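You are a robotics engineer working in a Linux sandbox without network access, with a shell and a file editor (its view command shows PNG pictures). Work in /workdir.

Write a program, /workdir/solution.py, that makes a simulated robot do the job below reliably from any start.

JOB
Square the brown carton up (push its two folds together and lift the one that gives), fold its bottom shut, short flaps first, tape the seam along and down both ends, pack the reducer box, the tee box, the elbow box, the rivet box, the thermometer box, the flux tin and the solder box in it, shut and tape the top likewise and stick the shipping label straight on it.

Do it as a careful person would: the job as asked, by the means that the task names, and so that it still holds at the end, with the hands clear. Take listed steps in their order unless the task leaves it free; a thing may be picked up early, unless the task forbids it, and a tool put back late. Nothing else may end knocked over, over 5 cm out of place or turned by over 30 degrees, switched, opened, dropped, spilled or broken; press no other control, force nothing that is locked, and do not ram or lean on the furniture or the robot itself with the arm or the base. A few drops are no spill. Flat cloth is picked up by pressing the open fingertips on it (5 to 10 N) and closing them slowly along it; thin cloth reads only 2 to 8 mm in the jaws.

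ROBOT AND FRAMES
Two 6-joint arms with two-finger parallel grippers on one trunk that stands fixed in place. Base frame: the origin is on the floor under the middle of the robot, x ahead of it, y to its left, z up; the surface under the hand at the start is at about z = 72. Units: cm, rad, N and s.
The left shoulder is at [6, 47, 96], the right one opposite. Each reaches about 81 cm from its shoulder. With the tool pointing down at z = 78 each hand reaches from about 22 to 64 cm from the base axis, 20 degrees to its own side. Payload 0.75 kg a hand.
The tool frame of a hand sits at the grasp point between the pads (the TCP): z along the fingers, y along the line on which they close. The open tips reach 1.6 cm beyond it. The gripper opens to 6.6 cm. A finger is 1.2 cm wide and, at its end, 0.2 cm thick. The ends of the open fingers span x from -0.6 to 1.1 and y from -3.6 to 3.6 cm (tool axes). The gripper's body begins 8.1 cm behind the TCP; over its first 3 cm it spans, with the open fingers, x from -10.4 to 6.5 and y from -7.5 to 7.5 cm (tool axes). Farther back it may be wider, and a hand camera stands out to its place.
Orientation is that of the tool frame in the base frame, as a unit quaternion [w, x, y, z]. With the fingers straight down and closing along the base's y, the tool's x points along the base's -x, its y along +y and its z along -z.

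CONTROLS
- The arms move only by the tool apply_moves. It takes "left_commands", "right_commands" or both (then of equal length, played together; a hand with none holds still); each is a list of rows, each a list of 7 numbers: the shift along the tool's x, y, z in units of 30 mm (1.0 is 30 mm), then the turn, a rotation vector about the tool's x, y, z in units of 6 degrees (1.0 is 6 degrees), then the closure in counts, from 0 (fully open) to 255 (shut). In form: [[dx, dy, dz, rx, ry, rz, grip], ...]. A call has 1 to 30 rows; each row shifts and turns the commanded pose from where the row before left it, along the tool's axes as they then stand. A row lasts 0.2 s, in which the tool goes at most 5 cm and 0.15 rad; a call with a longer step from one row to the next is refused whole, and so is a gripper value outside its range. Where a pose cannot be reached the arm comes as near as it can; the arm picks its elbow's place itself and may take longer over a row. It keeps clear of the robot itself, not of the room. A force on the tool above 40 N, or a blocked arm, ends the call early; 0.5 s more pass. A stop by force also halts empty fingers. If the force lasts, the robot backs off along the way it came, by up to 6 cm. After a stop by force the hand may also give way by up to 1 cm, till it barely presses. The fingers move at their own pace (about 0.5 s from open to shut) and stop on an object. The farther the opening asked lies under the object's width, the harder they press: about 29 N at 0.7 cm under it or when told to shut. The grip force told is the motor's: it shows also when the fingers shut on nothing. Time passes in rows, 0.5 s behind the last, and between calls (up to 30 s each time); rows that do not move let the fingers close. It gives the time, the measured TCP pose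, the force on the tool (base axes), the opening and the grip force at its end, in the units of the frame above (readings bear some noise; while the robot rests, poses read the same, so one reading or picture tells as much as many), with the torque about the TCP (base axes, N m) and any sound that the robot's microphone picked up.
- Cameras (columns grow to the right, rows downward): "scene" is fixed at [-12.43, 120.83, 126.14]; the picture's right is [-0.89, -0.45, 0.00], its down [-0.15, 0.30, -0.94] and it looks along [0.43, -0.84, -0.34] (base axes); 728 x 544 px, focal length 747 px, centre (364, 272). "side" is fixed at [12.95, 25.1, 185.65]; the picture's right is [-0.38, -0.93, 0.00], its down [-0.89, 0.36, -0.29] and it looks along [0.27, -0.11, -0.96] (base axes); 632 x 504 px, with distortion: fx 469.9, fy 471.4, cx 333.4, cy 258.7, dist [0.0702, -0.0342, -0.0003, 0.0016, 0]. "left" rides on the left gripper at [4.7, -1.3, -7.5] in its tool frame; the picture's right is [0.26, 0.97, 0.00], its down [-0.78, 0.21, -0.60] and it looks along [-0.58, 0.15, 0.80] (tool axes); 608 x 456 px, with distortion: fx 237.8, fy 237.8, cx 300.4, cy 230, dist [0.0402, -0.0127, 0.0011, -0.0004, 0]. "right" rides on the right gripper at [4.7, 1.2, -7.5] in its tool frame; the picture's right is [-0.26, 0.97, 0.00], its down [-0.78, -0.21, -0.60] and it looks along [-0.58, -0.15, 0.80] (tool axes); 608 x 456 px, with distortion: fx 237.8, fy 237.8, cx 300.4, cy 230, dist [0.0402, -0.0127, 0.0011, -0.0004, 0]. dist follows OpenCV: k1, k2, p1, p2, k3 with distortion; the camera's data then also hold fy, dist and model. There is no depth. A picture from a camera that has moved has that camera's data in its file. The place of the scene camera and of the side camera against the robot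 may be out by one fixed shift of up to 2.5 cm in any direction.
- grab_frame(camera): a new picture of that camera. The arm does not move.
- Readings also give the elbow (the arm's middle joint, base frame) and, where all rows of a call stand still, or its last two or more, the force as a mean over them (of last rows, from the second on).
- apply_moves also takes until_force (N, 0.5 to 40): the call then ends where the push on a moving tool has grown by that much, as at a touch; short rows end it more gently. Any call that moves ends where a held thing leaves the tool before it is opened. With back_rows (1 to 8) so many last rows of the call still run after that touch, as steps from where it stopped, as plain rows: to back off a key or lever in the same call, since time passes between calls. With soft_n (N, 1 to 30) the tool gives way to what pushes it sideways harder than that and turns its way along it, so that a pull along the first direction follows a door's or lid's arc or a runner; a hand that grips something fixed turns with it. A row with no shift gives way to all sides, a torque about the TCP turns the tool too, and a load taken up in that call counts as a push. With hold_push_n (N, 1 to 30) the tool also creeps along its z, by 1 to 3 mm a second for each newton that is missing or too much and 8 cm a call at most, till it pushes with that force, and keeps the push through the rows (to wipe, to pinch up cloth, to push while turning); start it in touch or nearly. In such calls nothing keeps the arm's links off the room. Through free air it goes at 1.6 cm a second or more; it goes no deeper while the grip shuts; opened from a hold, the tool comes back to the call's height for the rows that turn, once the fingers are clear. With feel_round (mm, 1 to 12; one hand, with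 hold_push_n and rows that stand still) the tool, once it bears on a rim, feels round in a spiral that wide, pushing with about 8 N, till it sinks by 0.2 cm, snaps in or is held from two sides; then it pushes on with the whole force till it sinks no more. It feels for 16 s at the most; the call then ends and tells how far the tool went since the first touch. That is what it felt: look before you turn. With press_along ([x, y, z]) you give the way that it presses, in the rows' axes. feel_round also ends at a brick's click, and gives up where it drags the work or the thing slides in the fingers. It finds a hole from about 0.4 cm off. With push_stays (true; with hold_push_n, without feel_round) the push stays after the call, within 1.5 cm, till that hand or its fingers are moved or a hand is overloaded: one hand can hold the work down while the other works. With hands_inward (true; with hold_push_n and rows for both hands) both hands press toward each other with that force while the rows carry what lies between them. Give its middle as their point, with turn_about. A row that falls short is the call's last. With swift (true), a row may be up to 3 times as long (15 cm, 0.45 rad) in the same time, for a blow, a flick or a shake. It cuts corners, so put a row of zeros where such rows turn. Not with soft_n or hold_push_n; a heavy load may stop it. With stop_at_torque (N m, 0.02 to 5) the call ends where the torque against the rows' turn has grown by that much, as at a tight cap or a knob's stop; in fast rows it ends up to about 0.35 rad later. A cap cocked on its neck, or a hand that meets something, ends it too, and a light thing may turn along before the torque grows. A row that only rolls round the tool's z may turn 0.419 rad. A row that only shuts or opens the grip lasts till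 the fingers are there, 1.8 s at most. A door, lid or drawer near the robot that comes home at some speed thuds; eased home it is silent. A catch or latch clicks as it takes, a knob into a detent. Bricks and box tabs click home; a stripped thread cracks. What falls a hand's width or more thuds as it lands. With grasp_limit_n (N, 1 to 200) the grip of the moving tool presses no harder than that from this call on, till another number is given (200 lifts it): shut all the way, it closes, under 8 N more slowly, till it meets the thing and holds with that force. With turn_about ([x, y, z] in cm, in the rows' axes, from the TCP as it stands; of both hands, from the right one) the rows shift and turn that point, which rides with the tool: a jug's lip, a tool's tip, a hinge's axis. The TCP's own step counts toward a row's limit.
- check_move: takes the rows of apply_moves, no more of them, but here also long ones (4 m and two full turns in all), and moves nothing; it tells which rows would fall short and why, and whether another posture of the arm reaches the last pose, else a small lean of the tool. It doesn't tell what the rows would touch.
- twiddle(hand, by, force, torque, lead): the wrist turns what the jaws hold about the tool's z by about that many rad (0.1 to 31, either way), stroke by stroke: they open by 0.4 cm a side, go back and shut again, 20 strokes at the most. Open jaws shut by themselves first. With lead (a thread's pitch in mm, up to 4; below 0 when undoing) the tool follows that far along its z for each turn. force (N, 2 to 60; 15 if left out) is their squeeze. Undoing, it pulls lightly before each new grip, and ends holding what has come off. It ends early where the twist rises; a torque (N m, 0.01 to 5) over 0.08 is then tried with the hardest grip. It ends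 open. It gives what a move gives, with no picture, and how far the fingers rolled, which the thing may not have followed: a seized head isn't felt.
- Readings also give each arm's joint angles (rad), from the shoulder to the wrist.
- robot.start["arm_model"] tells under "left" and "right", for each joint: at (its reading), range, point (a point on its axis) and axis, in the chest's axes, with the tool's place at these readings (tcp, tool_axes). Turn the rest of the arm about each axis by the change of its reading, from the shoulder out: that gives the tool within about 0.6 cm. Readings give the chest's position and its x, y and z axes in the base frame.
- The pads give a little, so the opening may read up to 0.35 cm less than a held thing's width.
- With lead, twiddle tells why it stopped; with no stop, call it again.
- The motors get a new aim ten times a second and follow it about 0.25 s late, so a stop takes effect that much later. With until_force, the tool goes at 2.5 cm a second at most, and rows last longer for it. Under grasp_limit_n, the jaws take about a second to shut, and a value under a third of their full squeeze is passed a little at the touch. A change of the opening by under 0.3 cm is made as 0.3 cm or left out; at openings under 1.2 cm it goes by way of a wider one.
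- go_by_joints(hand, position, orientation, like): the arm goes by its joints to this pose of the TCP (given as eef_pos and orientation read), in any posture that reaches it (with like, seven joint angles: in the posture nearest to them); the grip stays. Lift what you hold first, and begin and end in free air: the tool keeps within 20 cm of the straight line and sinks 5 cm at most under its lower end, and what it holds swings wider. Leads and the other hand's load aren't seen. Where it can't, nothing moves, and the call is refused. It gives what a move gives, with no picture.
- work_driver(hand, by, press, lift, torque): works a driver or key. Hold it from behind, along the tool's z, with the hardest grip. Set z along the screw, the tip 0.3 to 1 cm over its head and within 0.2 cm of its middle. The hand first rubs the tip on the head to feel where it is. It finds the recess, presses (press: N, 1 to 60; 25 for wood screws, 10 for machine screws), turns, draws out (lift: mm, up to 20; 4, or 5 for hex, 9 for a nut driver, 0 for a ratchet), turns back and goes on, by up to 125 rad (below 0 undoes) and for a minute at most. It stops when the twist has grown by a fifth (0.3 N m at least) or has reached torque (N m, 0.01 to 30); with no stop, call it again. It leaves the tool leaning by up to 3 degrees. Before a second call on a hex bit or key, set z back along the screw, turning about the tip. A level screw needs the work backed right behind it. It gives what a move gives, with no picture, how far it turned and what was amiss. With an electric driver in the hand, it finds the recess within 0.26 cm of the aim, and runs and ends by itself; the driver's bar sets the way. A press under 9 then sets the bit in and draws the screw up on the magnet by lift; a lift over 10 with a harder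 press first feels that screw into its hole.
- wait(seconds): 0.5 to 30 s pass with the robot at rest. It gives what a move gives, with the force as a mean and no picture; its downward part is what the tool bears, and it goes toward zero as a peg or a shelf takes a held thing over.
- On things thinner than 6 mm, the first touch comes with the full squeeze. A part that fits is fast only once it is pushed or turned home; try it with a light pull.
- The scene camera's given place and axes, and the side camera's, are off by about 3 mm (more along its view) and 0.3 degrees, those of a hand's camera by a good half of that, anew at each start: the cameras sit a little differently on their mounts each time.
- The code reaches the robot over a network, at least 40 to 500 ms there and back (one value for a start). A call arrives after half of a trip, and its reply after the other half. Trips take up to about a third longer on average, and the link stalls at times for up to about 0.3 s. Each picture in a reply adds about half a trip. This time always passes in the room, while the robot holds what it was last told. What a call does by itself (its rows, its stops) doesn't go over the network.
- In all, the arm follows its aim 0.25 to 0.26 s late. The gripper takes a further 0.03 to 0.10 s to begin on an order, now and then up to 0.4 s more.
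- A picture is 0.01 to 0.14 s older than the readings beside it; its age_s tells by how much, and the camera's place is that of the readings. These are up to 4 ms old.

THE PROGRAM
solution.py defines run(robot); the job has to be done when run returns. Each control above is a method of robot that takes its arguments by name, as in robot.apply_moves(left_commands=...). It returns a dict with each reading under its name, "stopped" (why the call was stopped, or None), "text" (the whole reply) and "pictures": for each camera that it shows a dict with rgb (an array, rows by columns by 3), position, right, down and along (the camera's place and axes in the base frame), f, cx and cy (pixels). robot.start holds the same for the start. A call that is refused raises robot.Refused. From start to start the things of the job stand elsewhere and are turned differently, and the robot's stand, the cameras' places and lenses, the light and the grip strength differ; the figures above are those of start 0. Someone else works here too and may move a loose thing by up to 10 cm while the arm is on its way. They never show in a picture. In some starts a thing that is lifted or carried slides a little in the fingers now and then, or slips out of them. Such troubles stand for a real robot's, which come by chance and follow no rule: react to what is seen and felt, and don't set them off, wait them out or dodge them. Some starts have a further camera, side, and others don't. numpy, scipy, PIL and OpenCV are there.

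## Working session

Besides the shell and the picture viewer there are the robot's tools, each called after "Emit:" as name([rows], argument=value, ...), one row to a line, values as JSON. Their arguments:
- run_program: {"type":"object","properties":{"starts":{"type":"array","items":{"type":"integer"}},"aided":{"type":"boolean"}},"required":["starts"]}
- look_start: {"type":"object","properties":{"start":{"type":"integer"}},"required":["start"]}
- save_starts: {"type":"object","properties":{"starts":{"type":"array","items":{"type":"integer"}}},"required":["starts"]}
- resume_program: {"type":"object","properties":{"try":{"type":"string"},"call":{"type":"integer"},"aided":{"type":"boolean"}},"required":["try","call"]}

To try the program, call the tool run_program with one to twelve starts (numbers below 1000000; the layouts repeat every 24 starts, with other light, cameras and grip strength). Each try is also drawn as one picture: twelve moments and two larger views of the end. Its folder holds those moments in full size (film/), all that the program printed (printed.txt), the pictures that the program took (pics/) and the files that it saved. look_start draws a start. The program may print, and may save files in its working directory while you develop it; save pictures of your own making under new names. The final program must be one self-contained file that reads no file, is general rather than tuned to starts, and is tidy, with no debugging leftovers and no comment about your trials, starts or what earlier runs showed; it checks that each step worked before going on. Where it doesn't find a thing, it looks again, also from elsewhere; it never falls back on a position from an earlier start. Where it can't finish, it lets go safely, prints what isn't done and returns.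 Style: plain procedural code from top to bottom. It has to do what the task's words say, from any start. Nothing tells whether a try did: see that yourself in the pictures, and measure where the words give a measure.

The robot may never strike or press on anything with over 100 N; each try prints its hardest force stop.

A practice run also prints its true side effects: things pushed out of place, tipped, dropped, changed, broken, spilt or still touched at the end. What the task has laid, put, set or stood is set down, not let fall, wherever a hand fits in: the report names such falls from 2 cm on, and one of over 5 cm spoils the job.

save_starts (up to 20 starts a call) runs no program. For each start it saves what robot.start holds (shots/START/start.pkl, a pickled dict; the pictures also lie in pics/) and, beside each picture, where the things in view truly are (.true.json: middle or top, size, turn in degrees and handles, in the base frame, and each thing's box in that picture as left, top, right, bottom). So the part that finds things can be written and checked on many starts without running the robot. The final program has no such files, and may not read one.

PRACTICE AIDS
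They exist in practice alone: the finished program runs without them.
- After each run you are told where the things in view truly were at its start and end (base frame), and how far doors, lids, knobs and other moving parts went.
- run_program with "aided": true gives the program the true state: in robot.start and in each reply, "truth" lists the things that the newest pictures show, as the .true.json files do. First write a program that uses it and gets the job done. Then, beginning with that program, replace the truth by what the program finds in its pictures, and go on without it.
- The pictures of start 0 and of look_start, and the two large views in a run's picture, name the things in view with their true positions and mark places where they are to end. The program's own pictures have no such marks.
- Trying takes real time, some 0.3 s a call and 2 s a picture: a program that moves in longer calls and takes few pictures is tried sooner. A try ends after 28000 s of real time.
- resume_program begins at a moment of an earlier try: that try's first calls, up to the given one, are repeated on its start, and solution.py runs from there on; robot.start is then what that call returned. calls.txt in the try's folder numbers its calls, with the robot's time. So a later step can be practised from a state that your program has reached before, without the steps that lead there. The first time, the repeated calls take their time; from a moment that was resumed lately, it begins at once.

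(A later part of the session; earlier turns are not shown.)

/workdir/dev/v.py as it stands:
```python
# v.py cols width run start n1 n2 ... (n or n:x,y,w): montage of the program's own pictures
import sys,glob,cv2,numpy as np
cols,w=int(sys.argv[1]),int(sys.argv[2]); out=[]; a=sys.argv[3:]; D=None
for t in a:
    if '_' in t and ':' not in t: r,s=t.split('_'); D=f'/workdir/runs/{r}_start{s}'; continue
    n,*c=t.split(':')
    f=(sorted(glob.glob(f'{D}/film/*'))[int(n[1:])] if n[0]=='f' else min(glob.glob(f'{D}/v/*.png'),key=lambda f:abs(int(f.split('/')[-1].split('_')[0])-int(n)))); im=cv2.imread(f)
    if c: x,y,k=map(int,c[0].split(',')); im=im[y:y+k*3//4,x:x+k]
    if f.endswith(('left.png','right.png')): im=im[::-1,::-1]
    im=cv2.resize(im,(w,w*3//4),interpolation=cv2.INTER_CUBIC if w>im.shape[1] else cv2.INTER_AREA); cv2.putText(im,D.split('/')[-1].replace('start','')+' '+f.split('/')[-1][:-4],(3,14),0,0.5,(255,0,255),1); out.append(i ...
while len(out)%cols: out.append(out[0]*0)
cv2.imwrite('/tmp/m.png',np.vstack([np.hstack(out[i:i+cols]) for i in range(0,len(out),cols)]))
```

```bash
cd /workdir; awk '/CHECKPOINT 5 /,/CHECKPOINT 6 /' runs/087_start41/log.txt | cut -c1-200
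```

```text
CHECKPOINT 5 tape the bottom seam call 116 cpu 36
swing -30 0.31
MARGIN right 0.12 [0.4 0.3 1.9 -2.9 -0.9 0.1] [0.2 0.2 1.4 -2.9 -1.3 -1.9] [1.6 0.8 2.1 0.8 -0.5 1.3]
[118 268] take_gun:1890 r p[40.7 -28.3 85.7] d[0.2 0.3 0.2] a1 F[0 1 1] o0.00
[119 269] take_gun:1890 r p[40.7 -28.4 85.8] d[0.2 0.2 0.3] a0 F[-3 -1 -1] o5.54
found gun [44.7 -23.9 8.8] 0.83 0.65
gun err [-0.6 0.3 -0.2]
[122 272] take_gun:1898 r p[40.1 -27.2 79.5] d[-0.2 0 -0.1] a0 F[1 0 2] o5.54
[123 273] take_gun:1899 r p[40.2 -26.7 75.6] d[-0 -0.2 -0.1] a1 F[-4 -2 2] o5.54
[124 274] take_gun:1900 r p[40.2 -26.6 75.6] d[-0 -0.2 -0.1] a0 F[-5 -3 2] o5.54
[125 276] take_gun:1901 r p[40.2 -26.5 75.6] d[-0.1 -0.1 -0.1] a0 F[-4 -1 2] o2.19
[126 282] take_gun:1905 r p[46.5 -21.5 98.4] d[-0.1 0.2 -0.7] a2 F[0 0 -10] o2.16 tz31
[127 285] take_gun:1906 r p[58.8 -9.8 112.6] d[-0.2 -0.1 -0.3] a1 F[-7 -4 -5] o2.16 tz17
[128 287] run_tape:2007 l p[31.9 5.5 99.9] d[-0.3 -0.1 -0.1] a0 F[0 -1 2] o6.59
[129] SEEN run_tape:2008 [39.1 1.6 149.4] [85 85 52 48] 0.51 moved [-0.1 0.1 0 ] err [-0.6 0.2 -0.6] z 85.6 back b=53 front b=46 left b=89 left wall=88
[130 289] run_tape:2009 l p[31.9 5.6 99.2] d[-0.2 -0.1 0.1] a1 F[0 -1 3] o6.59
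[131 292] run_tape:2010 l p[32 5.7 92.7] d[-0.1 -0 0.1] a1 F[-3 1 28] o6.56
[132] SEEN run_tape:2012 [39.1 1.7 147.8] [90 90 90 90] 0.65 moved [0 0.1 -1.6] err [-0.6 0.1 -1.2] z 85.6 back b=90 front b=90 left b=90 left wall=88
[133 294] start_tape:1977 r p[59.7 -10.9 110.4] d[-0 -0.1 -0.2] a0 F[1 -0 -0] o2.16 tz-15
roller [-16 2.5 105 ] [-15.9 0.1 2.3] lead [-0.1 -0.1 0.2] twist -0.0 wall -0.6
[134] GRIP true centre [5.1 -2.4 -0.4] pivot -3 twist 1.5 seen centre [4.8 -1.8 -0.5] x [1.2 2.6 -0 -0 ] seat [0.7 -0 -0 -0 ]
TRUE roller [-15.5 -0 2.1] model [-15.9 0.3 2.3]
sight seam 0.4 off 0.3 model [-15.9 0.3 2.3] contrast 1.02
[136 297] roll_on_wall:1955 r p[61.2 -12.8 102.2] d[0 -0.1 -0.3] a1 F[-2 -0 -1] o2.16 tz-11
roller [-15.5 -4.3 114 ] [-15.6 1 -4.4] lead [-0 -0.1 0.2] twist -0.0 wall -0.1
[137 299] roll_on_wall:1960 r p[59.5 -11.6 101.3] d[0 -0 -1.2] a1 F[12 2 -8] o2.16 tz-57
roller [-13.5 -4.3 114 4 ] [-13.5 0.9 -5.2] lead [-0 -0.2 0.9] twist -0.0 wall -3.0
[138 300] roll_on_wall:1960 r p[59.2 -11 101.9] d[-0.3 0.6 -1.3] a1 F[4 -2 -10] o2.19 tz-67
roller [-13.5 -4.3 114 6.2] [-13.8 0.7 -5.2] lead [-0 0 1.4] twist -2.0 wall -3.6
[139 302] roll_on_wall:1960 r p[59 -10.9 102.3] d[-0.4 0.8 -1.4] a1 F[14 1 -7] o2.27 tz-87
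roller [-13.5 -4.3 114 7.8] [-13.8 0.8 -4.9] lead [-0 0.1 1.5] twist -5.8 wall -4.8
[140 303] roll_on_wall:1960 r p[58.9 -10.9 102.5] d[-0.5 0.8 -1.4] a2 F[10 -0 -9] o2.40 tz-95
roller [-13.5 -4.3 114 8.2] [-13.9 0.9 -4.9] lead [-0 0 1.6] twist -10.5 wall -5.3
PROBE twist -10.2 felt -13.4 pivot -4
TRUE roller [-13.5 0 -5.5] model [-14.7 0.9 -5.3]
[142 305] roll_on_wall:1960 r p[59 -10.9 103.5] d[-0.4 0.8 -1.4] a3 F[6 -3 -10] o2.54 tz-110 heard: rip
roller [-13.5 -3.3 114 8.2] [-13.9 0.8 -3.8] lead [-0 0.1 1.9] twist -14.8 wall -6.2
PROBE twist -13.9 felt -14.8 pivot -4
TRUE roller [-13.4 0.1 -4.4] model [-13.9 0.8 -3.8]
[144 307] roll_on_wall:1960 r p[59.1 -11 104.8] d[-0.3 0.8 -1.4] a3 F[9 -1 -10] o2.57 tz-119 heard: rip
roller [-13.5 -2.3 114 7.2] [-14 0.9 -2.5] lead [-0 0.1 1.9] twist -15.7 wall -6.7
PROBE twist -14.7 felt -15.7 pivot -5
TRUE roller [-13.4 -0.2 -3.1] model [-14 0.9 -2.5]
[146 309] roll_on_wall:1960 r p[59.3 -11.4 106 ] d[-0.1 0.4 -1.2] a3 F[6 -1 -10] o2.57 tz-105 heard: rip
roller [-13.5 -1.3 114 5.7] [-14.1 0.9 -1.1] lead [-0 0.1 1.8] twist -15.7 wall -5.9
PROBE twist -14.4 felt -15.7 pivot -4
TRUE roller [-13.4 0.1 -1.6] model [-14.1 0.9 -1.1]
[148 311] start_tape:1982 r p[60.1 -11.2 107.2] d[-0.1 0 -0.3] a1 F[-8 -4 -4] o2.16 tz1
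roller [-14.5 -1.3 112 ] [-14.2 0.1 0.4] lead [-0 -0 1.8] twist -0.0 wall 0.6
[149 314] start_tape:1983 r p[50 -4.4 113 ] d[0.2 0.1 -1.1] a2 F[7 6 -5] o2.16 tz11
roller [-10.6 2.5 85 ] [-10.4 0.1 3.2] lead [-0 -0.1 1.8] twist -0.0 wall 0.1
[150] GRIP true centre [6.1 -2.4 -0.3] pivot -4 twist 0.4 seen centre [5.2 -1.8 -0.2] x [-4.7 -0.8 0.3 0.6] seat [-2.8 -0 0.4 0 ]
TRUE roller [-10.5 -0.7 2 ] model [-10.5 -1 2.8]
[151 316] start_tape:1986 r p[50.1 -4.3 113.3] d[0.2 0.1 -1.2] a2 F[1 1 -8] o2.16 tz18
roller [-10.6 2.5 85 ] [-10.4 0.1 3.1] lead [-0.2 -0.2 1.3] twist -0.0 wall 0.5
sight seam 0.5 off 0.3 model [-10.4 0.1 3.1] contrast 1.05
[153 318] run_tape:2015 r p[50.2 -4.2 112.3] d[0 0 -0.5] a1 F[1 -1 10] o2.16 tz17 heard: rip
roller [-10.6 1.4 85 0 -12 ] [-10.8 -0 2.1] lead [-0.2 -0.1 1.3] twist -0.0 wall 0.4
[154 320] run_tape:2017 r p[47.8 -2.8 112.3] d[0.5 -0.3 -0.5] a1 F[6 3 8] o2.16 tz-10 heard: rip
roller [-7.3 1.4 85 0.5 -12 ] [-8.5 0.1 2.1] lead [0.7 -0.3 1.3] twist -0.0 wall -1.0
[155 322] run_tape:2017 r p[43.6 -0.1 112.5] d[0.4 -0.3 -0.4] a1 F[5 2 7] o2.16 tz-10 heard: rip
roller [-3.3 1.4 85 0.5 -12 ] [-3.6 0 2.2] lead [0.9 -0.3 1.3] twist -0.0 wall -1.0
[156 327] run_tape:2019 l p[37.2 16.6 96.9] d[0.1 0.2 -0.2] a1 F[5 -5 -1] o6.59 heard: rip
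[157 329] run_tape:2021 r p[38.2 3.2 112.4] d[0.2 -0.3 -0.4] a1 F[4 4 9] o2.16 tz3 heard: rip, rip
roller [2.7 1.4 85 0.5 -12 ] [3.2 0.1 2.2] lead [0.5 -0.3 1.3] twist -0.0 wall -0.3
[158 331] run_tape:2021 r p[34.4 5.9 112.4] d[0.2 -0.1 -0.4] a0 F[-2 -6 6] o2.16 tz3 heard: rip
roller [7.7 1.4 85 0.5 -12 ] [7.8 -0.3 2.2] lead [0.4 -0.1 1.3] twist -0.0 wall -0.3
[159 332] run_tape:2021 r p[32.5 6.9 112.4] d[0.4 -0.1 -0.4] a1 F[0 -5 8] o2.16 tz1 heard: rip
roller [10 1.4 85 0.5 -12 ] [10 -0.1 2.2] lead [0.4 0 1.3] twist -0.0 wall -0.4
PROBE twist 0.5 felt -0.0 pivot -3
TRUE roller [9.8 -0.1 1.4] model [10 -0.1 2.2]
[161 335] run_tape:2023 l p[44.8 6.6 95.5] d[-0 0.2 -0.2] a1 F[-8 4 -1] o3.00
[162 337] run_tape:2024 l p[45.1 6.3 92.5] d[0.3 -0 0.6] a1 F[-6 4 26] o3.00
[163 343] finish_tape:1996 r p[12.4 19.3 104.5] d[0.1 -0.1 -0.3] a1 F[0 -9 -2] o2.16 tz37
roller [15.5 2 24 ] [15.8 0.1 2.8] lead [0.4 -0.1 1.3] twist -0.0 wall 0.1
[164 345] roll_on_wall:1955 r p[12.3 19.8 101.6] d[-0.3 -0.1 -0.2] a0 F[0 -9 -3] o2.16 tz39
roller [15.5 -1 24 ] [16.1 -0.4 -0 ] lead [-0.1 -0.2 0.5] twist -0.0 wall 0.3
[165 347] roll_on_wall:1960 r p[13.9 19 99.8] d[-0.8 0.3 -1.2] a1 F[-3 12 -8] o2.16 tz72
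roller [13.5 -1 24 -2 ] [14.4 -0.6 -2 ] lead [-0.1 -0.1 1.3] twist 0.0 wall 3.3
[166 348] roll_on_wall:1960 r p[14.4 18.8 100.4] d[-0.3 0.2 -1.4] a2 F[-4 8 -8] o2.19 tz83 heard: snap, rip
roller [13.5 -1 24 -3.9] [14.5 -0.5 -2.2] lead [-0.1 -0.1 1.8] twist 2.0 wall 4.0
[167 350] roll_on_wall:1960 r p[14.8 18.9 101 ] d[0.1 0.3 -1.3] a3 F[-3 2 -10] o2.27 tz89
roller [13.5 -1 24 -5.1] [14.5 -0.6 -2 ] lead [-0.1 0.1 2 ] twist 5.8 wall 4.4
[168 351] roll_on_wall:1960 r p[14.8 18.8 101.2] d[0.2 0.3 -1.3] a4 F[-4 12 -8] o2.40 tz105
roller [13.5 -1 24 -5.8] [14.6 -0.6 -1.9] lead [-0.1 0.1 2.2] twist 10.5 wall 5.7
[169 352] roll_on_wall:1960 r p[14.4 18.7 101.5] d[-0.1 0.3 -1.1] a5 F[-4 14 -9] o2.51 tz133
roller [13.5 -1 24 -5.3] [14.6 -0.4 -1.3] lead [-0.1 0.1 2.3] twist 13.9 wall 8.2
PROBE twist 14.2 felt 15.9 pivot -2
TRUE roller [13.6 -0.2 -2.2] model [15 -0.4 -1.8]
[171 354] roll_on_wall:1960 r p[13.9 18.7 101.5] d[-0.6 0.2 -0.1] a5 F[-3 5 -2] o2.54 tz118 heard: rip
roller [13.5 -2.1 24 -3.3] [14.7 -0.4 -1 ] lead [-0.1 0 1.6] twist 14.8 wall 7.1
[172 355] roll_on_wall:1960 r p[13.6 18.8 101 ] d[-0.9 0.2 0 ] a3 F[-3 3 -1] o2.54 tz80
roller [13.5 -2.1 24 -1.4] [14.8 -0.5 -1.2] lead [-0.1 -0 0.9] twist 14.8 wall 3.9
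[173 357] roll_on_wall:1960 r p[13.5 18.7 100.1] d[-1.1 0.2 -0.1] a2 F[-4 2 -1] o2.54 tz83 heard: rip
roller [13.5 -2.1 24 -2.7] [14.8 -0.5 -1.9] lead [-0.1 -0 0.7] twist 14.8 wall 4.2
[174 358] roll_on_wall:1960 r p[13.5 18.7 100 ] d[-1 0.1 -0 ] a2 F[-5 3 -2] o2.54 tz86
roller [13.5 -2.1 24 -3.7] [14.7 -0.4 -2 ] lead [-0.1 -0.1 0.6] twist 14.8 wall 4.5
[175 359] roll_on_wall:1960 r p[13.6 18.7 99.8] d[-1 0.1 -0.1] a2 F[-5 -1 -1] o2.54 tz91
roller [13.5 -2.1 24 -4.4] [14.7 -0.4 -2.2] lead [-0.1 -0.1 0.7] twist 14.8 wall 5.0
PROBE twist 14.9 felt 14.8 pivot 0
TRUE roller [13.7 0.2 -2.9] model [14.7 -0.4 -2.2]
[177 361] roll_on_wall:1960 r p[13.5 18.8 98.6] d[-1.1 0.1 -0.3] a2 F[-5 0 -0] o2.54 tz93 heard: rip
roller [13.5 -3.2 24 -4.7] [14.7 -0.5 -3.3] lead [-0.1 -0.1 0.8] twist 14.8 wall 5.1
PROBE twist 15.0 felt 14.8 pivot -1
TRUE roller [13.7 -0.1 -4 ] model [14.7 -0.5 -3.3]
[179 363] roll_on_wall:1960 r p[13.7 18.8 97.8] d[-1 0.1 -0.1] a3 F[-6 4 -2] o2.54 tz97
roller [13.5 -4.3 24 -4.8] [14.7 -0.6 -4.3] lead [-0.1 -0.1 0.8] twist 14.8 wall 5.5
PROBE twist 14.7 felt 14.8 pivot 0
TRUE roller [13.7 0.1 -4.8] model [14.7 -0.6 -4.3]
[181 367] finish_tape:2001 r p[18.5 16.1 101.9] d[-0.6 0.3 -1.1] a2 F[-3 12 -8] o2.54 tz86
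roller [13.5 -4.5 46 -2 ] [14.5 -0.4 -5.2] lead [-0.1 -0.1 1.3] twist 14.8 wall 3.5
[182 369] finish_tape:2001 r p[20 15.1 103.5] d[-0.8 0.3 -1.3] a2 F[-2 11 -8] o2.54 tz80 heard: snap
roller [13.5 -4.5 53 -2 ] [14.7 -0.3 -4.7] lead [-0.1 -0.3 1.5] twist 14.8 wall 3.1
[183 373] finish_tape:2002 r p[27.2 10.7 113.9] d[0.1 0.2 -1.3] a1 F[2 10 -4] o2.27 tz22
roller [16.5 3.5 85 ] [13.4 -0.1 3.7] lead [-0.1 -0.2 1.5] twist 5.8 wall 0.4
[184 376] run_tape:2026 l p[45.1 28.7 104.7] d[0.3 0.4 0.1] a1 F[7 -2 1] o3.00
[185 380] put_gun_back:1917 r p[43.7 -17 113.1] d[0.2 -0.2 -0.1] a1 F[-6 -3 -5] o2.19 tz18
[186] GRIP true centre [6.7 -2.1 0.4] pivot -9 twist 2.3 seen centre [5.9 -1.6 0.1] x [-10.3 0.9 0.7 0.8] seat [-6.2 2 1 0 ]
TRUE roller [-12.8 12.5 1.5] model [-13.3 12.8 2.3]
[187 384] put_gun_back:1919 r p[44.8 -21.4 91.6] d[0.2 -0.2 0.3] a3 F[-5 -0 -2] o2.19 tz39
[188 388] put_gun_back:1921 r p[39.2 -26.7 76.7] d[-0.2 0.2 0.1] a0 F[1 -1 1] o2.16 tz3
[189 390] put_gun_back:1923 r p[39.2 -26.7 76.6] d[-0.2 0.2 -0 ] a0 F[1 2 3] o4.48 tz-2
[190 391] put_gun_back:1925 r p[38.3 -29.6 88 ] d[-0.2 -0.1 -0.3] a1 F[-1 0 -3] o4.48
[191 395] seam_is_taped:2031 r p[53.9 -16.2 92.2] d[-0.2 -0.2 -0.4] a1 F[-10 -5 -2] o6.56
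[192 397] seam_is_taped:2032 l p[24.5 19.1 94.8] d[0.2 -0.2 0.2] a0 F[4 -4 0] o6.59
[193] SEEN seam_is_taped:2033 [39.4 1.6 148.8] [88 88 60 42] 0.45 moved [0.2 -0.1 1 ] err [-0.5 0.1 -0.2] z 85.6 left b=90 left wall=88 right b=90
TAPE [[62 71 71 10 91 91 90] [67 61 56 54 49 59 65]]
TROUBLE tape the bottom seam the tape does not lie all along the seam and down both ends
[197] truth (array([39.8, 1.5, 85.6]), 149.0) left b=90 left wall=88 right b=90
[198 404] stand_back:2323 r p[54.1 -16 92.5] d[0.1 -0 -0.1] a0 F[-12 -5 -1] o6.56
LIMIT stand_back:2325 right joint 5 -0.13
STRETCH stand_back:2325 right 0.24
[199 406] stand_back:2325 r p[56.4 -17.2 101.5] d[0.1 -0 -0.5] a1 F[-1 -0 -2] o6.56
[200 410] park:1152 r p[30.4 -41.9 103.1] d[0.4 0.1 0.1] a0 F[6 3 2] o6.56
[201 411] park:1152 r p[30.3 -41.9 103.5] d[0.3 0.1 0.5] a1 F[4 0 1] o6.56
[202 412] stand_back:2323 l p[24.4 19.3 94.6] d[0.1 -0 0 ] a0 F[4 -4 1] o6.59
[203 414] stand_back:2325 l p[23.2 21.6 104.3] d[-0.1 0.1 0.1] a0 F[1 -1 -3] o6.59
[204 416] park:1152 l p[30.1 42.1 103 ] d[0.1 0.1 0 ] a0 F[5 -0 1] o6.59
[205 420] seam_is_taped:2031 r p[54.1 -15.9 92.1] d[-0.5 -0.1 -0.5] a1 F[-12 -5 -1] o6.56
[206 422] seam_is_taped:2032 l p[23.8 18.8 94.4] d[-0.3 -0.2 -0.2] a0 F[-0 -1 2] o6.59
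[207] SEEN seam_is_taped:2033 [38.9 1.9 148.8] [88 88 58 42] 0.46 moved [-0.5 0.4 0 ] err [-1 0.4 -0.2] z 85.6 left b=90 left wall=88 right b=90
TAPE [[61 68 69 -3 90 90 89] [71 63 53 53 47 56 65]]
found gun [44.4 -24.3 9.2] 0.81 0.66
swing -40 0.3
[212 432] park:1152 r p[30.4 -42 103.6] d[0.4 0 0.6] a0 F[4 0 2] o6.56
[213 437] take_gun:1890 r p[40 -28.7 85.3] d[-0.3 0.1 -0.2] a0 F[-4 -1 -0] o6.56
[214 438] take_gun:1890 r p[39.9 -29 85.3] d[-0.3 -0.2 -0.2] a1 F[3 2 -1] o5.48
found gun [44.5 -24 9.6] 0.81 0.66
gun err [-0.6 0.3 0.6]
[217 441] take_gun:1898 r p[40.2 -27.3 79.7] d[0 0.1 0.1] a0 F[2 1 2] o5.48
[218 442] take_gun:1899 r p[40.2 -26.7 75.8] d[0.1 -0.1 0.1] a0 F[-4 -2 2] o5.48
[219 444] take_gun:1901 r p[40.3 -26.6 75.8] d[0.2 0 0.1] a0 F[-5 -3 3] o2.21
[220 450] take_gun:1905 r p[47.1 -19.6 98.4] d[0.2 0 -0.7] a2 F[2 1 -10] o2.16 tz32
[221 453] take_gun:1906 r p[58.2 -9.2 112.4] d[-0.2 0.2 -0.4] a1 F[-8 -5 -4] o2.16 tz19
[222 455] run_tape:2007 l p[32.1 7 100.1] d[0.2 0.8 0.1] a0 F[-3 6 -2] o6.59
[223] SEEN run_tape:2008 [39.4 1.6 148.6] [90 90 90 90] 0.46 moved [0.5 -0.4 -0.2] err [-0.5 0 -0.4] z 85.6 back b=90 front b=90 left b=90 left wall=88
[224 457] run_tape:2009 l p[32.5 6 99.1] d[0.1 0.1 0 ] a0 F[-3 5 -0] o6.59
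[225 460] run_tape:2010 l p[31.9 5.5 92.8] d[-0.5 -0.4 0.1] a1 F[-6 6 29] o6.59
[226] SEEN run_tape:2012 [39.2 1.3 146.4] [90 90 90 90] 0.51 moved [-0.1 -0.3 -2.2] err [-0.3 0.2 -2.6] z 85.6 back b=90 front b=90 left b=90 left wall=88
[227 462] start_tape:1977 r p[59.4 -11.6 110.4] d[-0.1 0.1 -0.2] a0 F[2 1 -1] o2.16 tz-10
roller [-16 2.5 105 ] [-15.8 -0 2.3] lead [-0.2 0 0.1] twist -0.0 wall -0.3
[228] GRIP true centre [4.9 -2.3 -0.2] pivot -2 twist 1.2 seen centre [4.5 -1.8 -0.4] x [0.5 3.1 -0.2 0.7] seat [0.3 -0 -0.3 0 ]
TRUE roller [-15.6 -0.1 2.2] model [-15.8 0 2.6]
sight seam 1.0 off -0.8 model [-15.8 0 2.6] contrast 1.06
[230 465] roll_on_wall:1955 r p[60.4 -14.3 102.1] d[0.1 0.2 -0.1] a0 F[-1 0 -2] o2.16 tz-3
roller [-15.5 -4.3 114 ] [-15.6 0.7 -4.2] lead [-0.1 0.2 0.1] twist -0.0 wall 0.4
[231 467] roll_on_wall:1960 r p[58.5 -13.1 101 ] d[-0 0.3 -1.2] a1 F[10 2 -8] o2.16 tz-38
roller [-13.5 -4.3 114 4 ] [-13.5 1.1 -5.4] lead [-0.1 0 1 ] twist -0.0 wall -1.8
[232 468] roll_on_wall:1960 r p[58.3 -12.6 101.6] d[-0.3 0.7 -1.4] a1 F[6 -2 -10] o2.19 tz-67
roller [-13.5 -4.3 114 6.5] [-13.8 0.9 -5.2] lead [-0.1 0 1.4] twist -2.0 wall -3.6
[233 469] roll_on_wall:1960 r p[58.1 -12.2 102.3] d[-0.6 1.1 -1.2] a2 F[5 -3 -9] o2.27 tz-97
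roller [-13.5 -4.3 114 8.1] [-13.7 0.8 -4.8] lead [-0.1 0.1 1.4] twist -5.8 wall -5.4
PROBE twist -5.5 felt -8.1 pivot -3
TRUE roller [-13.4 1 -5.4] model [-14.3 0.8 -5.2]
[235 471] roll_on_wall:1960 r p[57.9 -12 103.3] d[-0.6 1.3 -1.2] a3 F[5 -2 -10] o2.40 tz-92 heard: rip
roller [-13.5 -3.3 114 7.9] [-13.6 0.8 -3.8] lead [-0.1 0.2 1.5] twist -10.5 wall -5.1
PROBE twist -10.0 felt -13.4 pivot -3
TRUE roller [-13.4 1.2 -4.4] model [-14.5 0.8 -4.3]
[237 474] roll_on_wall:1960 r p[58.1 -12.3 104.6] d[-0.4 1.1 -1.1] a3 F[7 -2 -9] o2.54 tz-113 heard: rip
roller [-13.5 -2.3 114 8 ] [-13.9 0.7 -2.6] lead [-0.1 0.3 1.6] twist -14.8 wall -6.4
PROBE twist -14.5 felt -14.8 pivot -4
TRUE roller [-13.5 0.9 -3.2] model [-13.9 0.7 -2.6]
[239 476] roll_on_wall:1960 r p[58.2 -12.6 105.6] d[-0.2 0.9 -1.1] a3 F[5 -2 -10] o2.54 tz-99
roller [-13.5 -1.3 114 6.9] [-13.8 0.9 -1.4] lead [-0.1 0.3 1.7] twist -14.8 wall -5.5
PROBE twist -14.1 felt -14.8 pivot -4
TRUE roller [-13.3 1 -1.9] model [-13.8 0.9 -1.4]
[241 477] start_tape:1982 r p[59.2 -12.8 107 ] d[-0.1 0.2 -0.1] a1 F[-8 -3 -4] o2.16 tz2
roller [-14.4 -1.3 112 ] [-14.2 0.2 0.4] lead [-0.1 0.1 1.7] twist -0.0 wall 0.6
[242 481] start_tape:1983 r p[49.3 -5.7 112.8] d[0.2 0.3 -0.9] a2 F[9 6 -6] o2.16 tz6
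roller [-10.5 2.5 85 ] [-10.2 0.1 3.3] lead [-0.1 0.1 1.7] twist -0.0 wall -0.1
[243] GRIP true centre [5.8 -2.5 -0.2] pivot -3 twist 0.2 seen centre [5.1 -1.8 -0.3] x [-2.5 -0.2 0.2 0.6] seat [-1.5 -0 0.3 0 ]
TRUE roller [-10.5 0.4 2.1] model [-10.3 0.4 2.7]
[244 483] start_tape:1986 r p[49.8 -5.2 114.1] d[0.2 -0 -0.2] a1 F[-7 -5 -6] o2.16 tz14
roller [-10.5 2.5 85 ] [-10.7 0 4 ] lead [-0 0.1 0.5] twist -0.0 wall 0.3
sight seam 0.7 off -0.3 model [-10.7 0 4 ] contrast 1.11
[246 485] run_tape:2015 r p[49.5 -5.4 112.1] d[0.1 -0.1 0.2] a1 F[2 1 12] o2.16 tz8 heard: rip
roller [-10.5 1.4 85 0 -12 ] [-10.8 -0.1 2 ] lead [-0 0.1 0.5] twist -0.0 wall -0.1
[247 487] run_tape:2017 r p[47 -4.2 112.1] d[0.4 -0.6 0.1] a1 F[5 2 10] o2.16 tz-10 heard: rip
roller [-7.2 1.4 85 0.5 -12 ] [-8.4 0.4 1.9] lead [0.9 -0.2 0.5] twist -0.0 wall -1.0
[248 490] run_tape:2017 r p[43.1 -1 112.2] d[0.4 -0.4 0.2] a1 F[4 2 9] o2.16 tz-11 heard: rip, rip
roller [-3.2 1.4 85 0.5 -12 ] [-3.4 -0.2 2 ] lead [1 -0 0.5] twist -0.0 wall -1.1
[249 494] run_tape:2019 l p[37.4 15.7 96.7] d[-0.1 -0.3 -0.4] a1 F[5 -4 -1] o6.59
[250 497] run_tape:2021 r p[37.9 2.3 112.2] d[0.4 -0.3 0.2] a0 F[5 3 10] o2.16 tz5 heard: rip, rip
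roller [2.8 1.4 85 0.5 -12 ] [3.2 -0.1 2.1] lead [0.6 0 0.5] twist -0.0 wall -0.2
[251 499] run_tape:2021 r p[34.2 4.9 112.2] d[0.5 -0.2 0.3] a1 F[-0 -4 10] o2.16 tz6 heard: rip
roller [7.8 1.4 85 0.5 -12 ] [7.8 -0.4 2.1] lead [0.6 0.3 0.5] twist -0.0 wall -0.2
[252 500] run_tape:2021 r p[32.3 5.9 112.2] d[0.7 -0.2 0.3] a1 F[1 -4 9] o2.16 tz1 heard: rip
roller [10.1 1.4 85 0.5 -12 ] [10 -0 2.1] lead [0.6 0.3 0.5] twist -0.0 wall -0.4
PROBE twist 0.6 felt -0.0 pivot -1
TRUE roller [9.9 0.6 1.4] model [10 -0 2.1]
[254 502] run_tape:2023 l p[45.1 5.8 95.5] d[0.1 0 -0.2] a0 F[-7 5 -1] o3.00
[255 505] run_tape:2024 l p[45.2 5.6 92.5] d[0.2 -0.2 0.7] a1 F[-5 4 26] o3.02
[256 511] finish_tape:1996 r p[12.2 19.1 103.7] d[0.1 0.1 -0.2] a1 F[2 -9 -2] o2.16 tz30
roller [15.5 2 24 ] [16.1 0.2 2.1] lead [0.6 0.2 0.5] twist -0.0 wall -0.5
[257 512] roll_on_wall:1955 r p[12.5 19.6 100.8] d[-0 -0 -0.1] a1 F[0 -9 -1] o2.16 tz38
roller [15.5 -1 24 ] [16.2 -0.4 -0.8] lead [0 0.1 0.3] twist -0.0 wall 0.3
[258 515] roll_on_wall:1960 r p[14 18.5 99.7] d[-0.6 0.3 -1.1] a1 F[-3 12 -8] o2.16 tz65
roller [13.5 -1 24 -2 ] [14.4 -0.3 -2 ] lead [0 -0 1.1] twist 0.0 wall 2.7
[259 516] roll_on_wall:1960 r p[14.6 18.6 100.3] d[-0.1 0.2 -1.2] a2 F[-3 3 -8] o2.19 tz79 heard: rip
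roller [13.5 -1 24 -4.5] [14.5 -0.5 -2.2] lead [0 0 1.6] twist 2.0 wall 3.7
[260 518] roll_on_wall:1960 r p[15 18.5 101.1] d[0.3 0.2 -1 ] a3 F[-5 7 -8] o2.30 tz101
roller [13.5 -1 24 -6 ] [14.7 -0.6 -2.1] lead [0 0.1 1.7] twist 7.0 wall 5.4
[261 519] roll_on_wall:1960 r p[14.9 18.3 101.2] d[0.3 0.1 -0.9] a4 F[-4 13 -8] o2.46 tz117
roller [13.5 -1 24 -5.8] [14.7 -0.4 -2 ] lead [0 0.1 2 ] twist 12.4 wall 6.6
[262 520] roll_on_wall:1960 r p[14.3 18.4 101.4] d[-0.4 0.2 -1 ] a5 F[-4 3 -9] o2.54 tz120 heard: rip
roller [13.5 -1 24 -4.4] [14.7 -0.4 -1.1] lead [0 -0 2.2] twist 14.8 wall 7.2
PROBE twist 14.3 felt 14.8 pivot 0
TRUE roller [13.6 -0 -1.4] model [14.7 -0.4 -1.1]
[264 522] roll_on_wall:1960 r p[14 18.5 101.4] d[-0.7 0.2 -0.1] a3 F[-2 -6 -1] o2.54 tz85
roller [13.5 -2.1 24 -2.4] [14.8 -0.5 -0.9] lead [0 -0.1 1.2] twist 14.8 wall 4.3
[265 523] roll_on_wall:1960 r p[13.9 18.6 100.5] d[-0.9 0.2 -0 ] a2 F[-5 4 -1] o2.54 tz83
roller [13.5 -2.1 24 -3.3] [14.7 -0.6 -1.4] lead [0 0 0.7] twist 14.8 wall 4.2
[266 524] roll_on_wall:1960 r p[13.9 18.5 99.9] d[-0.8 0.2 -0.1] a2 F[-5 2 -2] o2.54 tz95 heard: rip
roller [13.5 -2.1 24 -4.3] [14.7 -0.5 -2.1] lead [0 0 0.7] twist 14.8 wall 5.3
PROBE twist 14.8 felt 14.8 pivot 1
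TRUE roller [13.7 0.1 -2.7] model [14.7 -0.5 -2.1]
[268 526] roll_on_wall:1960 r p[13.8 18.5 98.9] d[-0.9 0.2 -0.1] a3 F[-4 5 -1] o2.54 tz101
roller [13.5 -3.2 24 -4.2] [14.8 -0.4 -3.2] lead [0 -0 0.7] twist 14.8 wall 5.8
PROBE twist 14.5 felt 14.8 pivot 0
TRUE roller [13.6 -0 -3.6] model [14.8 -0.4 -3.2]
[270 528] roll_on_wall:1960 r p[13.8 18.6 97.7] d[-1 0.2 -0.2] a2 F[-5 2 -1] o2.54 tz83 heard: rip
roller [13.5 -4.3 24 -3.7] [14.8 -0.5 -4.3] lead [0 -0.1 0.7] twist 14.8 wall 4.2
[271 530] roll_on_wall:1960 r p[13.8 18.5 97.6] d[-0.9 0.2 -0.2] a2 F[-5 2 -2] o2.54 tz87
roller [13.5 -4.3 24 -4.6] [14.8 -0.5 -4.3] lead [0 -0.1 0.7] twist 14.8 wall 4.6
PROBE twist 14.4 felt 14.8 pivot 0
TRUE roller [13.7 0 -4.8] model [14.8 -0.5 -4.3]
[273 534] finish_tape:2001 r p[18.5 15.8 101.7] d[-0.6 0.3 -1.2] a2 F[-2 11 -8] o2.54 tz82
roller [13.5 -4.5 46 -2 ] [14.5 -0.4 -5.2] lead [0 -0.2 1.3] twist 14.8 wall 3.3
[274 536] finish_tape:2001 r p[20.2 14.8 103.5] d[-0.7 0.4 -1.3] a2 F[-3 12 -8] o2.54 tz86 heard: snap
roller [13.5 -4.5 53 -2 ] [14.8 -0.4 -4.7] lead [0 -0.3 1.5] twist 14.8 wall 3.5
[275 540] finish_tape:2002 r p[27.2 10.1 114.2] d[0.2 0.2 -0.9] a1 F[1 10 -4] o2.27 tz22
roller [16.5 3.5 85 ] [13.4 -0.3 4.1] lead [0 -0 1.5] twist 5.8 wall 0.4
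[276 543] run_tape:2026 l p[45.1 27.6 104.7] d[0.1 -0.2 0 ] a0 F[8 -2 1] o3.00
[277 547] put_gun_back:1917 r p[42.9 -18.1 113.1] d[0.1 -0.3 -0 ] a1 F[-6 -2 -5] o2.16 tz17
[278] GRIP true centre [6.3 -2.1 0.2] pivot -5 twist 2.5 seen centre [5.5 -1.8 -0.1] x [-6.7 0.7 0.5 1 ] seat [-4 0 0.7 0 ]
TRUE roller [-12.6 14.3 1.8] model [-14 13.7 2.5]
[279 550] put_gun_back:1919 r p[45.1 -19.4 91.4] d[0.1 0.1 0.1] a2 F[-5 -1 -1] o2.16 tz44
[280 555] put_gun_back:1921 r p[39.7 -27.1 76.8] d[0.2 -0 0.1] a0 F[2 -0 1] o2.16 tz-0
[281 557] put_gun_back:1923 r p[39.6 -27.1 76.6] d[0.1 -0.1 -0 ] a0 F[2 1 2] o4.48 tz6
[282 558] put_gun_back:1925 r p[39.3 -29.8 88.4] d[0.2 -0.2 -0 ] a0 F[-0 0 -4] o4.48
[283 561] seam_is_taped:2031 r p[53.6 -17 92.4] d[-0 -0.3 -0.2] a0 F[-11 -5 -1] o6.56
[284 564] seam_is_taped:2032 l p[24.7 19.1 94.9] d[-0 -0.2 0.3] a0 F[4 -4 0] o6.59
[285] SEEN seam_is_taped:2033 [39 1.6 149.4] [88 88 58 42] 0.44 moved [-0.2 0.4 3 ] err [-0.9 0.3 0.4] z 85.6 left b=90 left wall=88 right b=90
TAPE [[65 72 69 68 96 94 88] [66 60 53 54 49 54 58]]
CHECKPOINT 6 turn the carton over call 284 cpu 55
```

```bash
cd /workdir; cat dev/src/80_tape.py
```

```text
# ---------------------------------------------------------------- taping

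GRIP_AT, GRIP_AXES, GUN_MIDDLE, GUN_WEIGHT = vec(-4.8, -1.8, -0.4), np.diag([1.0, -1, -1]), vec(3.1, -0.5, 0), 4.6
WALL = HALF_LENGTH + CARD + 1.15  # how far from the carton's middle the roller is on an end wall
GUN_LOAD = [np.sort([GRIP_AXES @ (corner - GRIP_AT) for corner in part], 0) for part in GUN_PARTS]
HANDLE_HULL = (grid([-14.95, -2.15], [-2.45, -1.15], [-1.4, 1.4])[:, None]
               + [0.45 * unit(v) for v in grid(*[(-1, 0, 1)] * 3) if v.any()]).reshape(-1, 3)


def gun_in_hand(seat):
    """The gun's place and axes in the tool's, as it has pivoted, twisted and slid two ways in the fingers."""
    R = turn(Y, seat[0]) @ turn(Z, seat[1]) @ GRIP_AXES
    return Aim(vec(seat[2], 0, seat[3]) - R @ GRIP_AT, R)


def holding_gun(origin, axes, weight=4, force=NO_FORCE):
    """The right hand's aim that brings the gun to a pose, with a force at its roller."""
    gun = gun_in_hand(S.seat)
    R = axes @ gun.R.T
    p = origin - R @ gun.p
    torque = np.cross(origin + axes @ ROLLER - p, force) + np.cross(origin + axes @ GUN_MIDDLE - p, weight * Z)
    return Aim(p, R, 0, np.r_[force + weight * Z, torque / 100])


def rolled_over(pose, swing, share, up=0):
    """The gun on its way from its side onto its roller, which stays on the board so that the gun can't droop."""
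    late = max(0, share - 0.12) / 0.88
    axes = turn(Z, pose[2] + swing * late) @ turn(Y, 40 * late) @ turn(X, 90 * share)
    corner = axes @ (ROLLER - 2.9 * Z)
    origin = placed(ROLLER + 3 * min(1, late / 0.35) * Y, pose) - corner + (BOARD + 1.15 * norm(axes[2, :2]) + up) * Z
    aim = holding_gun(origin, axes, 4 if up else 2.5)
    return aim._replace(push=aim.push * (1, 1, 1, 0, 0, 0))


def at_roller(x, z, pitch, forward=0, upward=0, y=0):
    """The gun's roller at a place along the seam, with its handle raised by the pitch."""
    along = -X * cos(pitch) - Z * sin(pitch)
    axes = np.column_stack([along, np.cross(Y, along), Y])
    return on_carton(holding_gun(vec(x, y, z) - axes @ ROLLER, axes, force=vec(forward, 0, upward)))


def gun_point(point):
    """A point of the held gun, in the axes of the carton."""
    hand, gun = measured("right"), gun_in_hand(S.seat)
    return in_carton(hand.p + hand.R @ (gun.p + gun.R @ point))


def feel_twist():
    """Tells how far the gun's handle has twisted in the fingers from how far it has forced them apart."""
    S.seat[1] = S.last_wall * np.interp(opening_of("right") - S.snug, (0.01, 0.04, 0.19, 0.55, 1.0), (0, 3, 9, 20, 30))


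def see_grip():
    """Finds from the outline of its red handle how the gun sits in the fingers."""
    view, hand = look("right"), measured("right")
    red = np.clip((-0.04 - view.green) / 0.1, 0, 1) * (view.light > 3) - 0.5

    def handle(seat):
        gun = gun_in_hand(seat)
        return silhouette(view, hand.p + (gun.p + HANDLE_HULL @ gun.R.T) @ hand.R.T)

    seat = climb(lambda seat: (handle(seat) * red).sum() - 20 * norm(seat / vec(20, 5, 1, 1)) ** 2, np.zeros(4), vec(-6, 4, 0.6, 0.6))
    check(np.average(red, weights=handle(seat)) > 0.25, "the tape gun is not in the hand")
    S.seat = seat * vec(0.6, 0, 1.4, 0)  # the outline overstates the pivot and understates the slide
    feel_twist()
    compare_grip(seat)  #D


def across_seam(view, image, places, reach):
    """The image along lines across the seam, in steps of 1 mm; each place is an x and a z in the carton's axes."""
    top = on_carton(Aim(0 * Z, np.eye(3)))
    points = np.array([vec(x, 0, z) + np.outer(span(reach, 0.1), Y) for x, z in places])
    return np.nan_to_num(sample(image, project(view, top.p + points @ top.R.T)))


def see_roller_on_seam():
    """Sights along the seam with the left hand's camera, and corrects the roller's place across it."""
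    view, roller = look("left"), gun_point(ROLLER)
    light = np.median(across_seam(view, view.light, [(x, CARD) for x in np.arange(-6, 0, 0.4)], 2.4), 0)
    seam = span(2, 0.1)[np.argmax(np.minimum(light[:-8], light[8:]) - light[4:-4])]
    warmth = np.percentile(across_seam(view, view.warmth, [(roller[0] + 1, roller[2] + dz) for dz in span(1, 0.2)], 9), 65, 0)
    contrast = np.convolve(warmth, np.r_[[-0.1] * 5, [0] * 3, [1 / 45] * 45, [0] * 3, [-0.1] * 5], "valid")
    off = span(6, 0.1)[contrast.argmax()] - seam
    note("   sight seam", round(seam, 1), "off", round(off, 1), "model", roller, "contrast", round(contrast.max(), 2))  #D
    check(contrast.max() > 0.3, "the tape gun's roller is not over the seam")
    S.seat[3] -= off - roller[1]
    return off


def take_gun():
    """Takes the tape gun by its handle and stands it up."""
    def way(pose, swing):
        grasp = rolled_over(pose, swing, 0)
        grasp = Aim(grasp.p, turn(heading(pose[2]), 11) @ grasp.R, 5.5)
        return ([backed(grasp, 10), backed(grasp, 4), grasp] + [rolled_over(pose, swing, share) for share in np.linspace(0.15, 0.85, 7)]
                + [rolled_over(pose, swing, 1, up) for up in (3, 10)] + [at_roller(-21, 3, 85)])

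    def merit(pose, swing):
        aims = way(pose, swing) + seam
        blocks = blocks_of(["label feeder"]) + carton_blocks(S.carton, S.flaps)
        free = room(hand_points("right", 2.2, GUN_LOAD), aims[3:-4], blocks).min()
        return min(ease("right", aims), 0.15) + 0.1 * min(free, 2) - 0.001 * abs(swing + 30)

    S.seat, S.last_wall = np.zeros(4), -1
    seam = [at_roller(-WALL, -4.5, 120), at_roller(10, 1.3, 85), at_roller(WALL, -4.5, 15)]
    if S.failures:
        seen = find_gun(overview(), (S.things["tape board"] + S.carton) / 2, 40)
        check(seen is not None, "the tape gun is not to be seen")
        S.things["tape gun"] = seen
    for _ in range(3):
        pose = S.things["tape gun"]
        swing = max(range(-50, 11, 10), key=lambda swing: merit(pose, swing))
        note("   swing", swing, round(merit(pose, swing), 2))  #D
        travel("right", *way(pose, swing), *seam)
        seen = find_gun(overview() + [look("right")], pose, 14)
        check(seen is not None, "the tape gun is not to be seen")
        S.things["tape gun"] = seen
        compare_gun(seen)  #D
        if norm((seen - pose) * vec(1, 1, 0.2)) < 1.5:
            break
    aims = way(seen, swing)
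    move(free=True, right=aims[1])
    move(step=1.5, right=aims[2])
    settle("right")
    set_fingers("right", 0)
    check(1.7 < opening_of("right") < 2.6, "the fingers have missed the tape gun's handle")
    S.snug = opening_of("right")
    S.arm["right"].load, S.arm["right"].put_back = GUN_LOAD, partial(put_gun_back, S.things.pop("tape gun"), swing)
    move(step=2, spin=0.1, right=aims[3:-1])
    move(step=3, spin=0.1, right=aims[-1])
    S.snug = min(S.snug, opening_of("right"))


def put_gun_back(pose, swing):
    """Takes the gun round the carton's near side and lays it down where it was."""
    x, y, z = gun_point(ROLLER)
    if abs(y) < 12 and z < 2:
        aside = shifted(aimed("right"), 2.5 * np.sign(x) * (z < 0) * heading(S.carton[2]))
        move(step=1.5, right=[aside, shifted(aside, (3 - z) * Z)])
    if abs(y) < 12:
        move(step=3, spin=0.1, right=[at_roller(x, 3, 85, y=14), at_roller(min(x, -12), 3, 85, y=14)])
    see_grip()
    move(step=3, spin=0.1, right=[rolled_over(pose, swing, 1, 12), rolled_over(pose, swing, 0.85, 3)])
    S.seat[1] = 0  # the handle twists back once the roller rests on the board
    move(step=2, spin=0.1, right=[rolled_over(pose, swing, share) for share in np.linspace(0.85, 0.13, 7)])
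    check(measured("right").p[2] < GUN_LIES + 3, "the tape gun does not come down on its board")
    move(rest=3, right=Aim(*aimed("right")[:2], 4.5))
    S.arm["right"].load, S.arm["right"].put_back, S.things["tape gun"] = [], None, pose
    move(right=backed(aimed("right"), 12))


def on_both_flaps(height, force=0):
    return on_carton(tips_at(vec(7.5, 0, height), leaning(180, 25), OPEN, -force * Z))


def beside_seam(height, force=0):
    return on_carton(corner_at(vec(-3, -5.8, height), leaning(120, 30), 3, -force * Z))


def roll(loose, *way, step=0.5, rest=0, y=0):
    """Takes the roller along a way; `loose` marks the axes in which nothing holds it, so that its error is corrected."""
    dx, dy, dz = S.lead
    move(step=step, rest=rest, right=[at_roller(x + dx, z + dz, *more, y=y + dy) for x, z, *more in way])
    S.lead = S.lead + 0.8 * np.clip(vec(way[-1][0], y, way[-1][1]) - gun_point(ROLLER), -1.5, 1.5) * loose
    feel_twist()
    note("   roller", vec(*way[-1]), gun_point(ROLLER), "lead", S.lead, "twist", round(S.seat[1], 1), "wall", round(wall_force(), 1))  #D
    return gun_point(ROLLER)


def wall_force():
    """The force along the seam on the roller, from the wrist's torque that the gun's weight does not account for."""
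    grip, torque = gun_point(GRIP_AT), 100 * measured("right").R[:, 2] @ S.reply["right_wrist_torque"]
    return (torque - GUN_WEIGHT * (grip - gun_point(GUN_MIDDLE))[0]) / (grip - gun_point(ROLLER))[2]


def roll_on_wall(side, heights, pitches):
    """Rolls the tape onto the far (-1) or near (1) end wall with a steady force. Returns where the wall was felt."""
    aside = 0.2 - 0.7 * side  # the wall's push swings the roller sideways by as much
    roll(X + Y + Z, (side * (WALL + 2), heights[0], pitches[0]), step=1.5, y=aside)
    S.last_wall, push, felt, twist = side, 3 - side, [], 0
    S.heard.clear()
    for z, pitch in zip(heights, pitches):
        for _ in range(10):
            place = roll(Y + Z, (side * WALL, z, pitch, -side * push), rest=1, y=aside)
            lacking = 5.2 - side * wall_force()
            push += np.clip(lacking, -2, 2.5)
            check(side * place[0] > WALL - 3 and abs(S.seat[1]) < 28, "the roller finds no hold on the end wall")
            felt += [place[0]] * int(lacking < 2.5)
            yielded, twist = S.seat[1] - twist, S.seat[1]
            S.seat[1] += 0.6 * yielded * (abs(twist) < 14)  # the handle goes on twisting till it lies against the fingers
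            if lacking < 0.6 and abs(place[2] - z) < 0.6:
                break
        probe()  #D
    check(felt and "rip" in S.heard, "the tape does not take on the end wall")
    return np.mean(felt)


def start_tape():
    """Starts the tape on the far end wall and brings it over the edge. Returns how far the carton was off along the seam."""
    S.lead = np.zeros(3)
    roll(X + Y + Z, (-WALL - 2.5, 2.5, 105), step=2)
    see_grip()
    see_roller_on_seam()
    off = np.clip(roll_on_wall(-1, np.linspace(-4.3, -1.3, 4), [114] * 4) + WALL, -1.5, 1.5)
    S.seat[1] = 0
    roll(Y, (off - WALL - 0.7, -1.3, 112))
    roll(Y, (off - WALL - 0.5, 2, 105), (off - 10.3, 2.5, 85), step=1.2)
    see_grip()
    for _ in range(4):
        place = roll(X + Y + Z, (off - 10.3, 2.5, 85))
        if abs(see_roller_on_seam()) < 0.6 and abs(place[0] - off + 10.3) < 0.6:
            break
    return off


def finish_tape():
    """Takes the tape down the near end wall, with the handle as low as the robot's body allows, and cuts it."""
    heights = np.linspace(-1, -4.3, 4)
    pitches = np.interp(on_carton(Aim(0 * Z, np.eye(3))).p[2] + heights, (77.5, 81.5), (39, 24))
    roll(Y, (gun_point(ROLLER)[0], 3, 80), (WALL + 1, 3, pitches[0]), (WALL + 2, 2, pitches[0]), step=1.2)
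    roll_on_wall(1, heights, pitches)
    S.heard.clear()
    for pitch in (46, 53, 58):
        if "snap" not in S.heard:
            roll(Y + Z, (WALL, -4.5, pitch, -2), y=-0.5)
    roll(Y, (WALL + 3, -4.5, 55), (WALL + 3, 3.5, 55), (WALL + 3, 3.5, 85), step=1.5)


def run_tape():
    """Holds the long flaps shut with the left hand and runs the gun along the seam."""
    travel("left", on_both_flaps(8), on_both_flaps(0), beside_seam(3))
    confirm_carton()
    move(free=True, left=on_both_flaps(7))
    move(step=1, left=[on_both_flaps(5.3), on_both_flaps(3, 8), on_both_flaps(0.7, 16), on_both_flaps(0.6, 20)])
    check(tips_of("left")[2] < 1.5, "the long flaps do not close")
    see_carton(90, 90, 90, 90)
    off = start_tape()
    S.heard.clear()
    roll(Y, (off - 10.3, 1.35, 85, 0, -12), rest=1)
    for x in (-7, -3):
        roll(X + Y, (off + x, 1.35, 85, 0.5, -12), step=0.7)
    check("rip" in S.heard and "snap" not in S.heard, "the tape does not run off the roll")
    move(step=1.5, left=[on_both_flaps(0.6), on_both_flaps(5), on_carton(tips_at(vec(9, -11, 5), leaning(150, 25)))])
    for x in (3, 8, 10.3):
        roll(X + Y, (off + x, 1.35, 85, 0.5, -12), step=0.8)
    probe()  #D
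    move(step=2.5, free=True, left=beside_seam(4))
    move(step=1, left=[beside_seam(0.2), beside_seam(0.2, 15)])
    finish_tape()
    move(left=[beside_seam(0.2), beside_seam(5), shifted(beside_seam(5), vec(0, 22, 8))])


def seam_is_taped():
    """Whether each hand's camera sees tape on its half of the seam and down its end wall."""
    travel("right", on_carton(Aim(vec(-22, 7, 2), leaning(-35, 20), OPEN)))
    travel("left", on_carton(Aim(vec(22, -7, 4), leaning(145, 20), OPEN)))
    see_carton(88, 88, (42, 90), (42, 90))
    contrasts = []
    for hand in HANDS:
        places = [(x, CARD) for x in (0, 3.5, 7, 10.5)] + [(HALF_LENGTH + CARD, z) for z in (-1.2, -2.4, -3.6)]
        view = look(hand)
        warmth = across_seam(view, view.warmth, np.multiply(places, (-MIRROR[hand], 1)), 6.5)
        contrasts += list(np.median(warmth[:, 52:79], 1) - np.percentile(np.c_[warmth[:, :22], warmth[:, -22:]], 75, 1))
    note("   TAPE", np.round(100 * np.array(contrasts)).reshape(2, -1))  #D
    if np.max(np.reshape(contrasts, (2, -1))[:, :4]) > 0.3:
        S.flaps = [90] * 4
    return min(contrasts) > 0.2


def tape_seam():
    if not (S.failures and seam_is_taped()):
        take_gun()
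        run_tape()
        S.arm["right"].put_back()
        check(seam_is_taped(), "the tape does not lie all along the seam and down both ends")
```

```bash
cd /workdir; ls runs/087_start41/v | grep png | awk -F_ '$1>=190 && $1<=290' | tr '\n' ' '; cd dev; python3 v.py 2 700 087_41 194 208 286 196
```

```text
193_side.png 194_left.png 195_right.png 196_side.png 197_scene.png 207_side.png 208_left.png 209_right.png 210_side.png 215_side.png 216_right.png 223_side.png 226_side.png 228_right.png 229_left.png 234_right.png 236_right.png 238_right.png 240_right.png 243_right.png 245_left.png 253_right.png 263_right.png 267_right.png 269_right.png 272_right.png 278_right.png 285_side.png 286_left.png 287_right.png 
```

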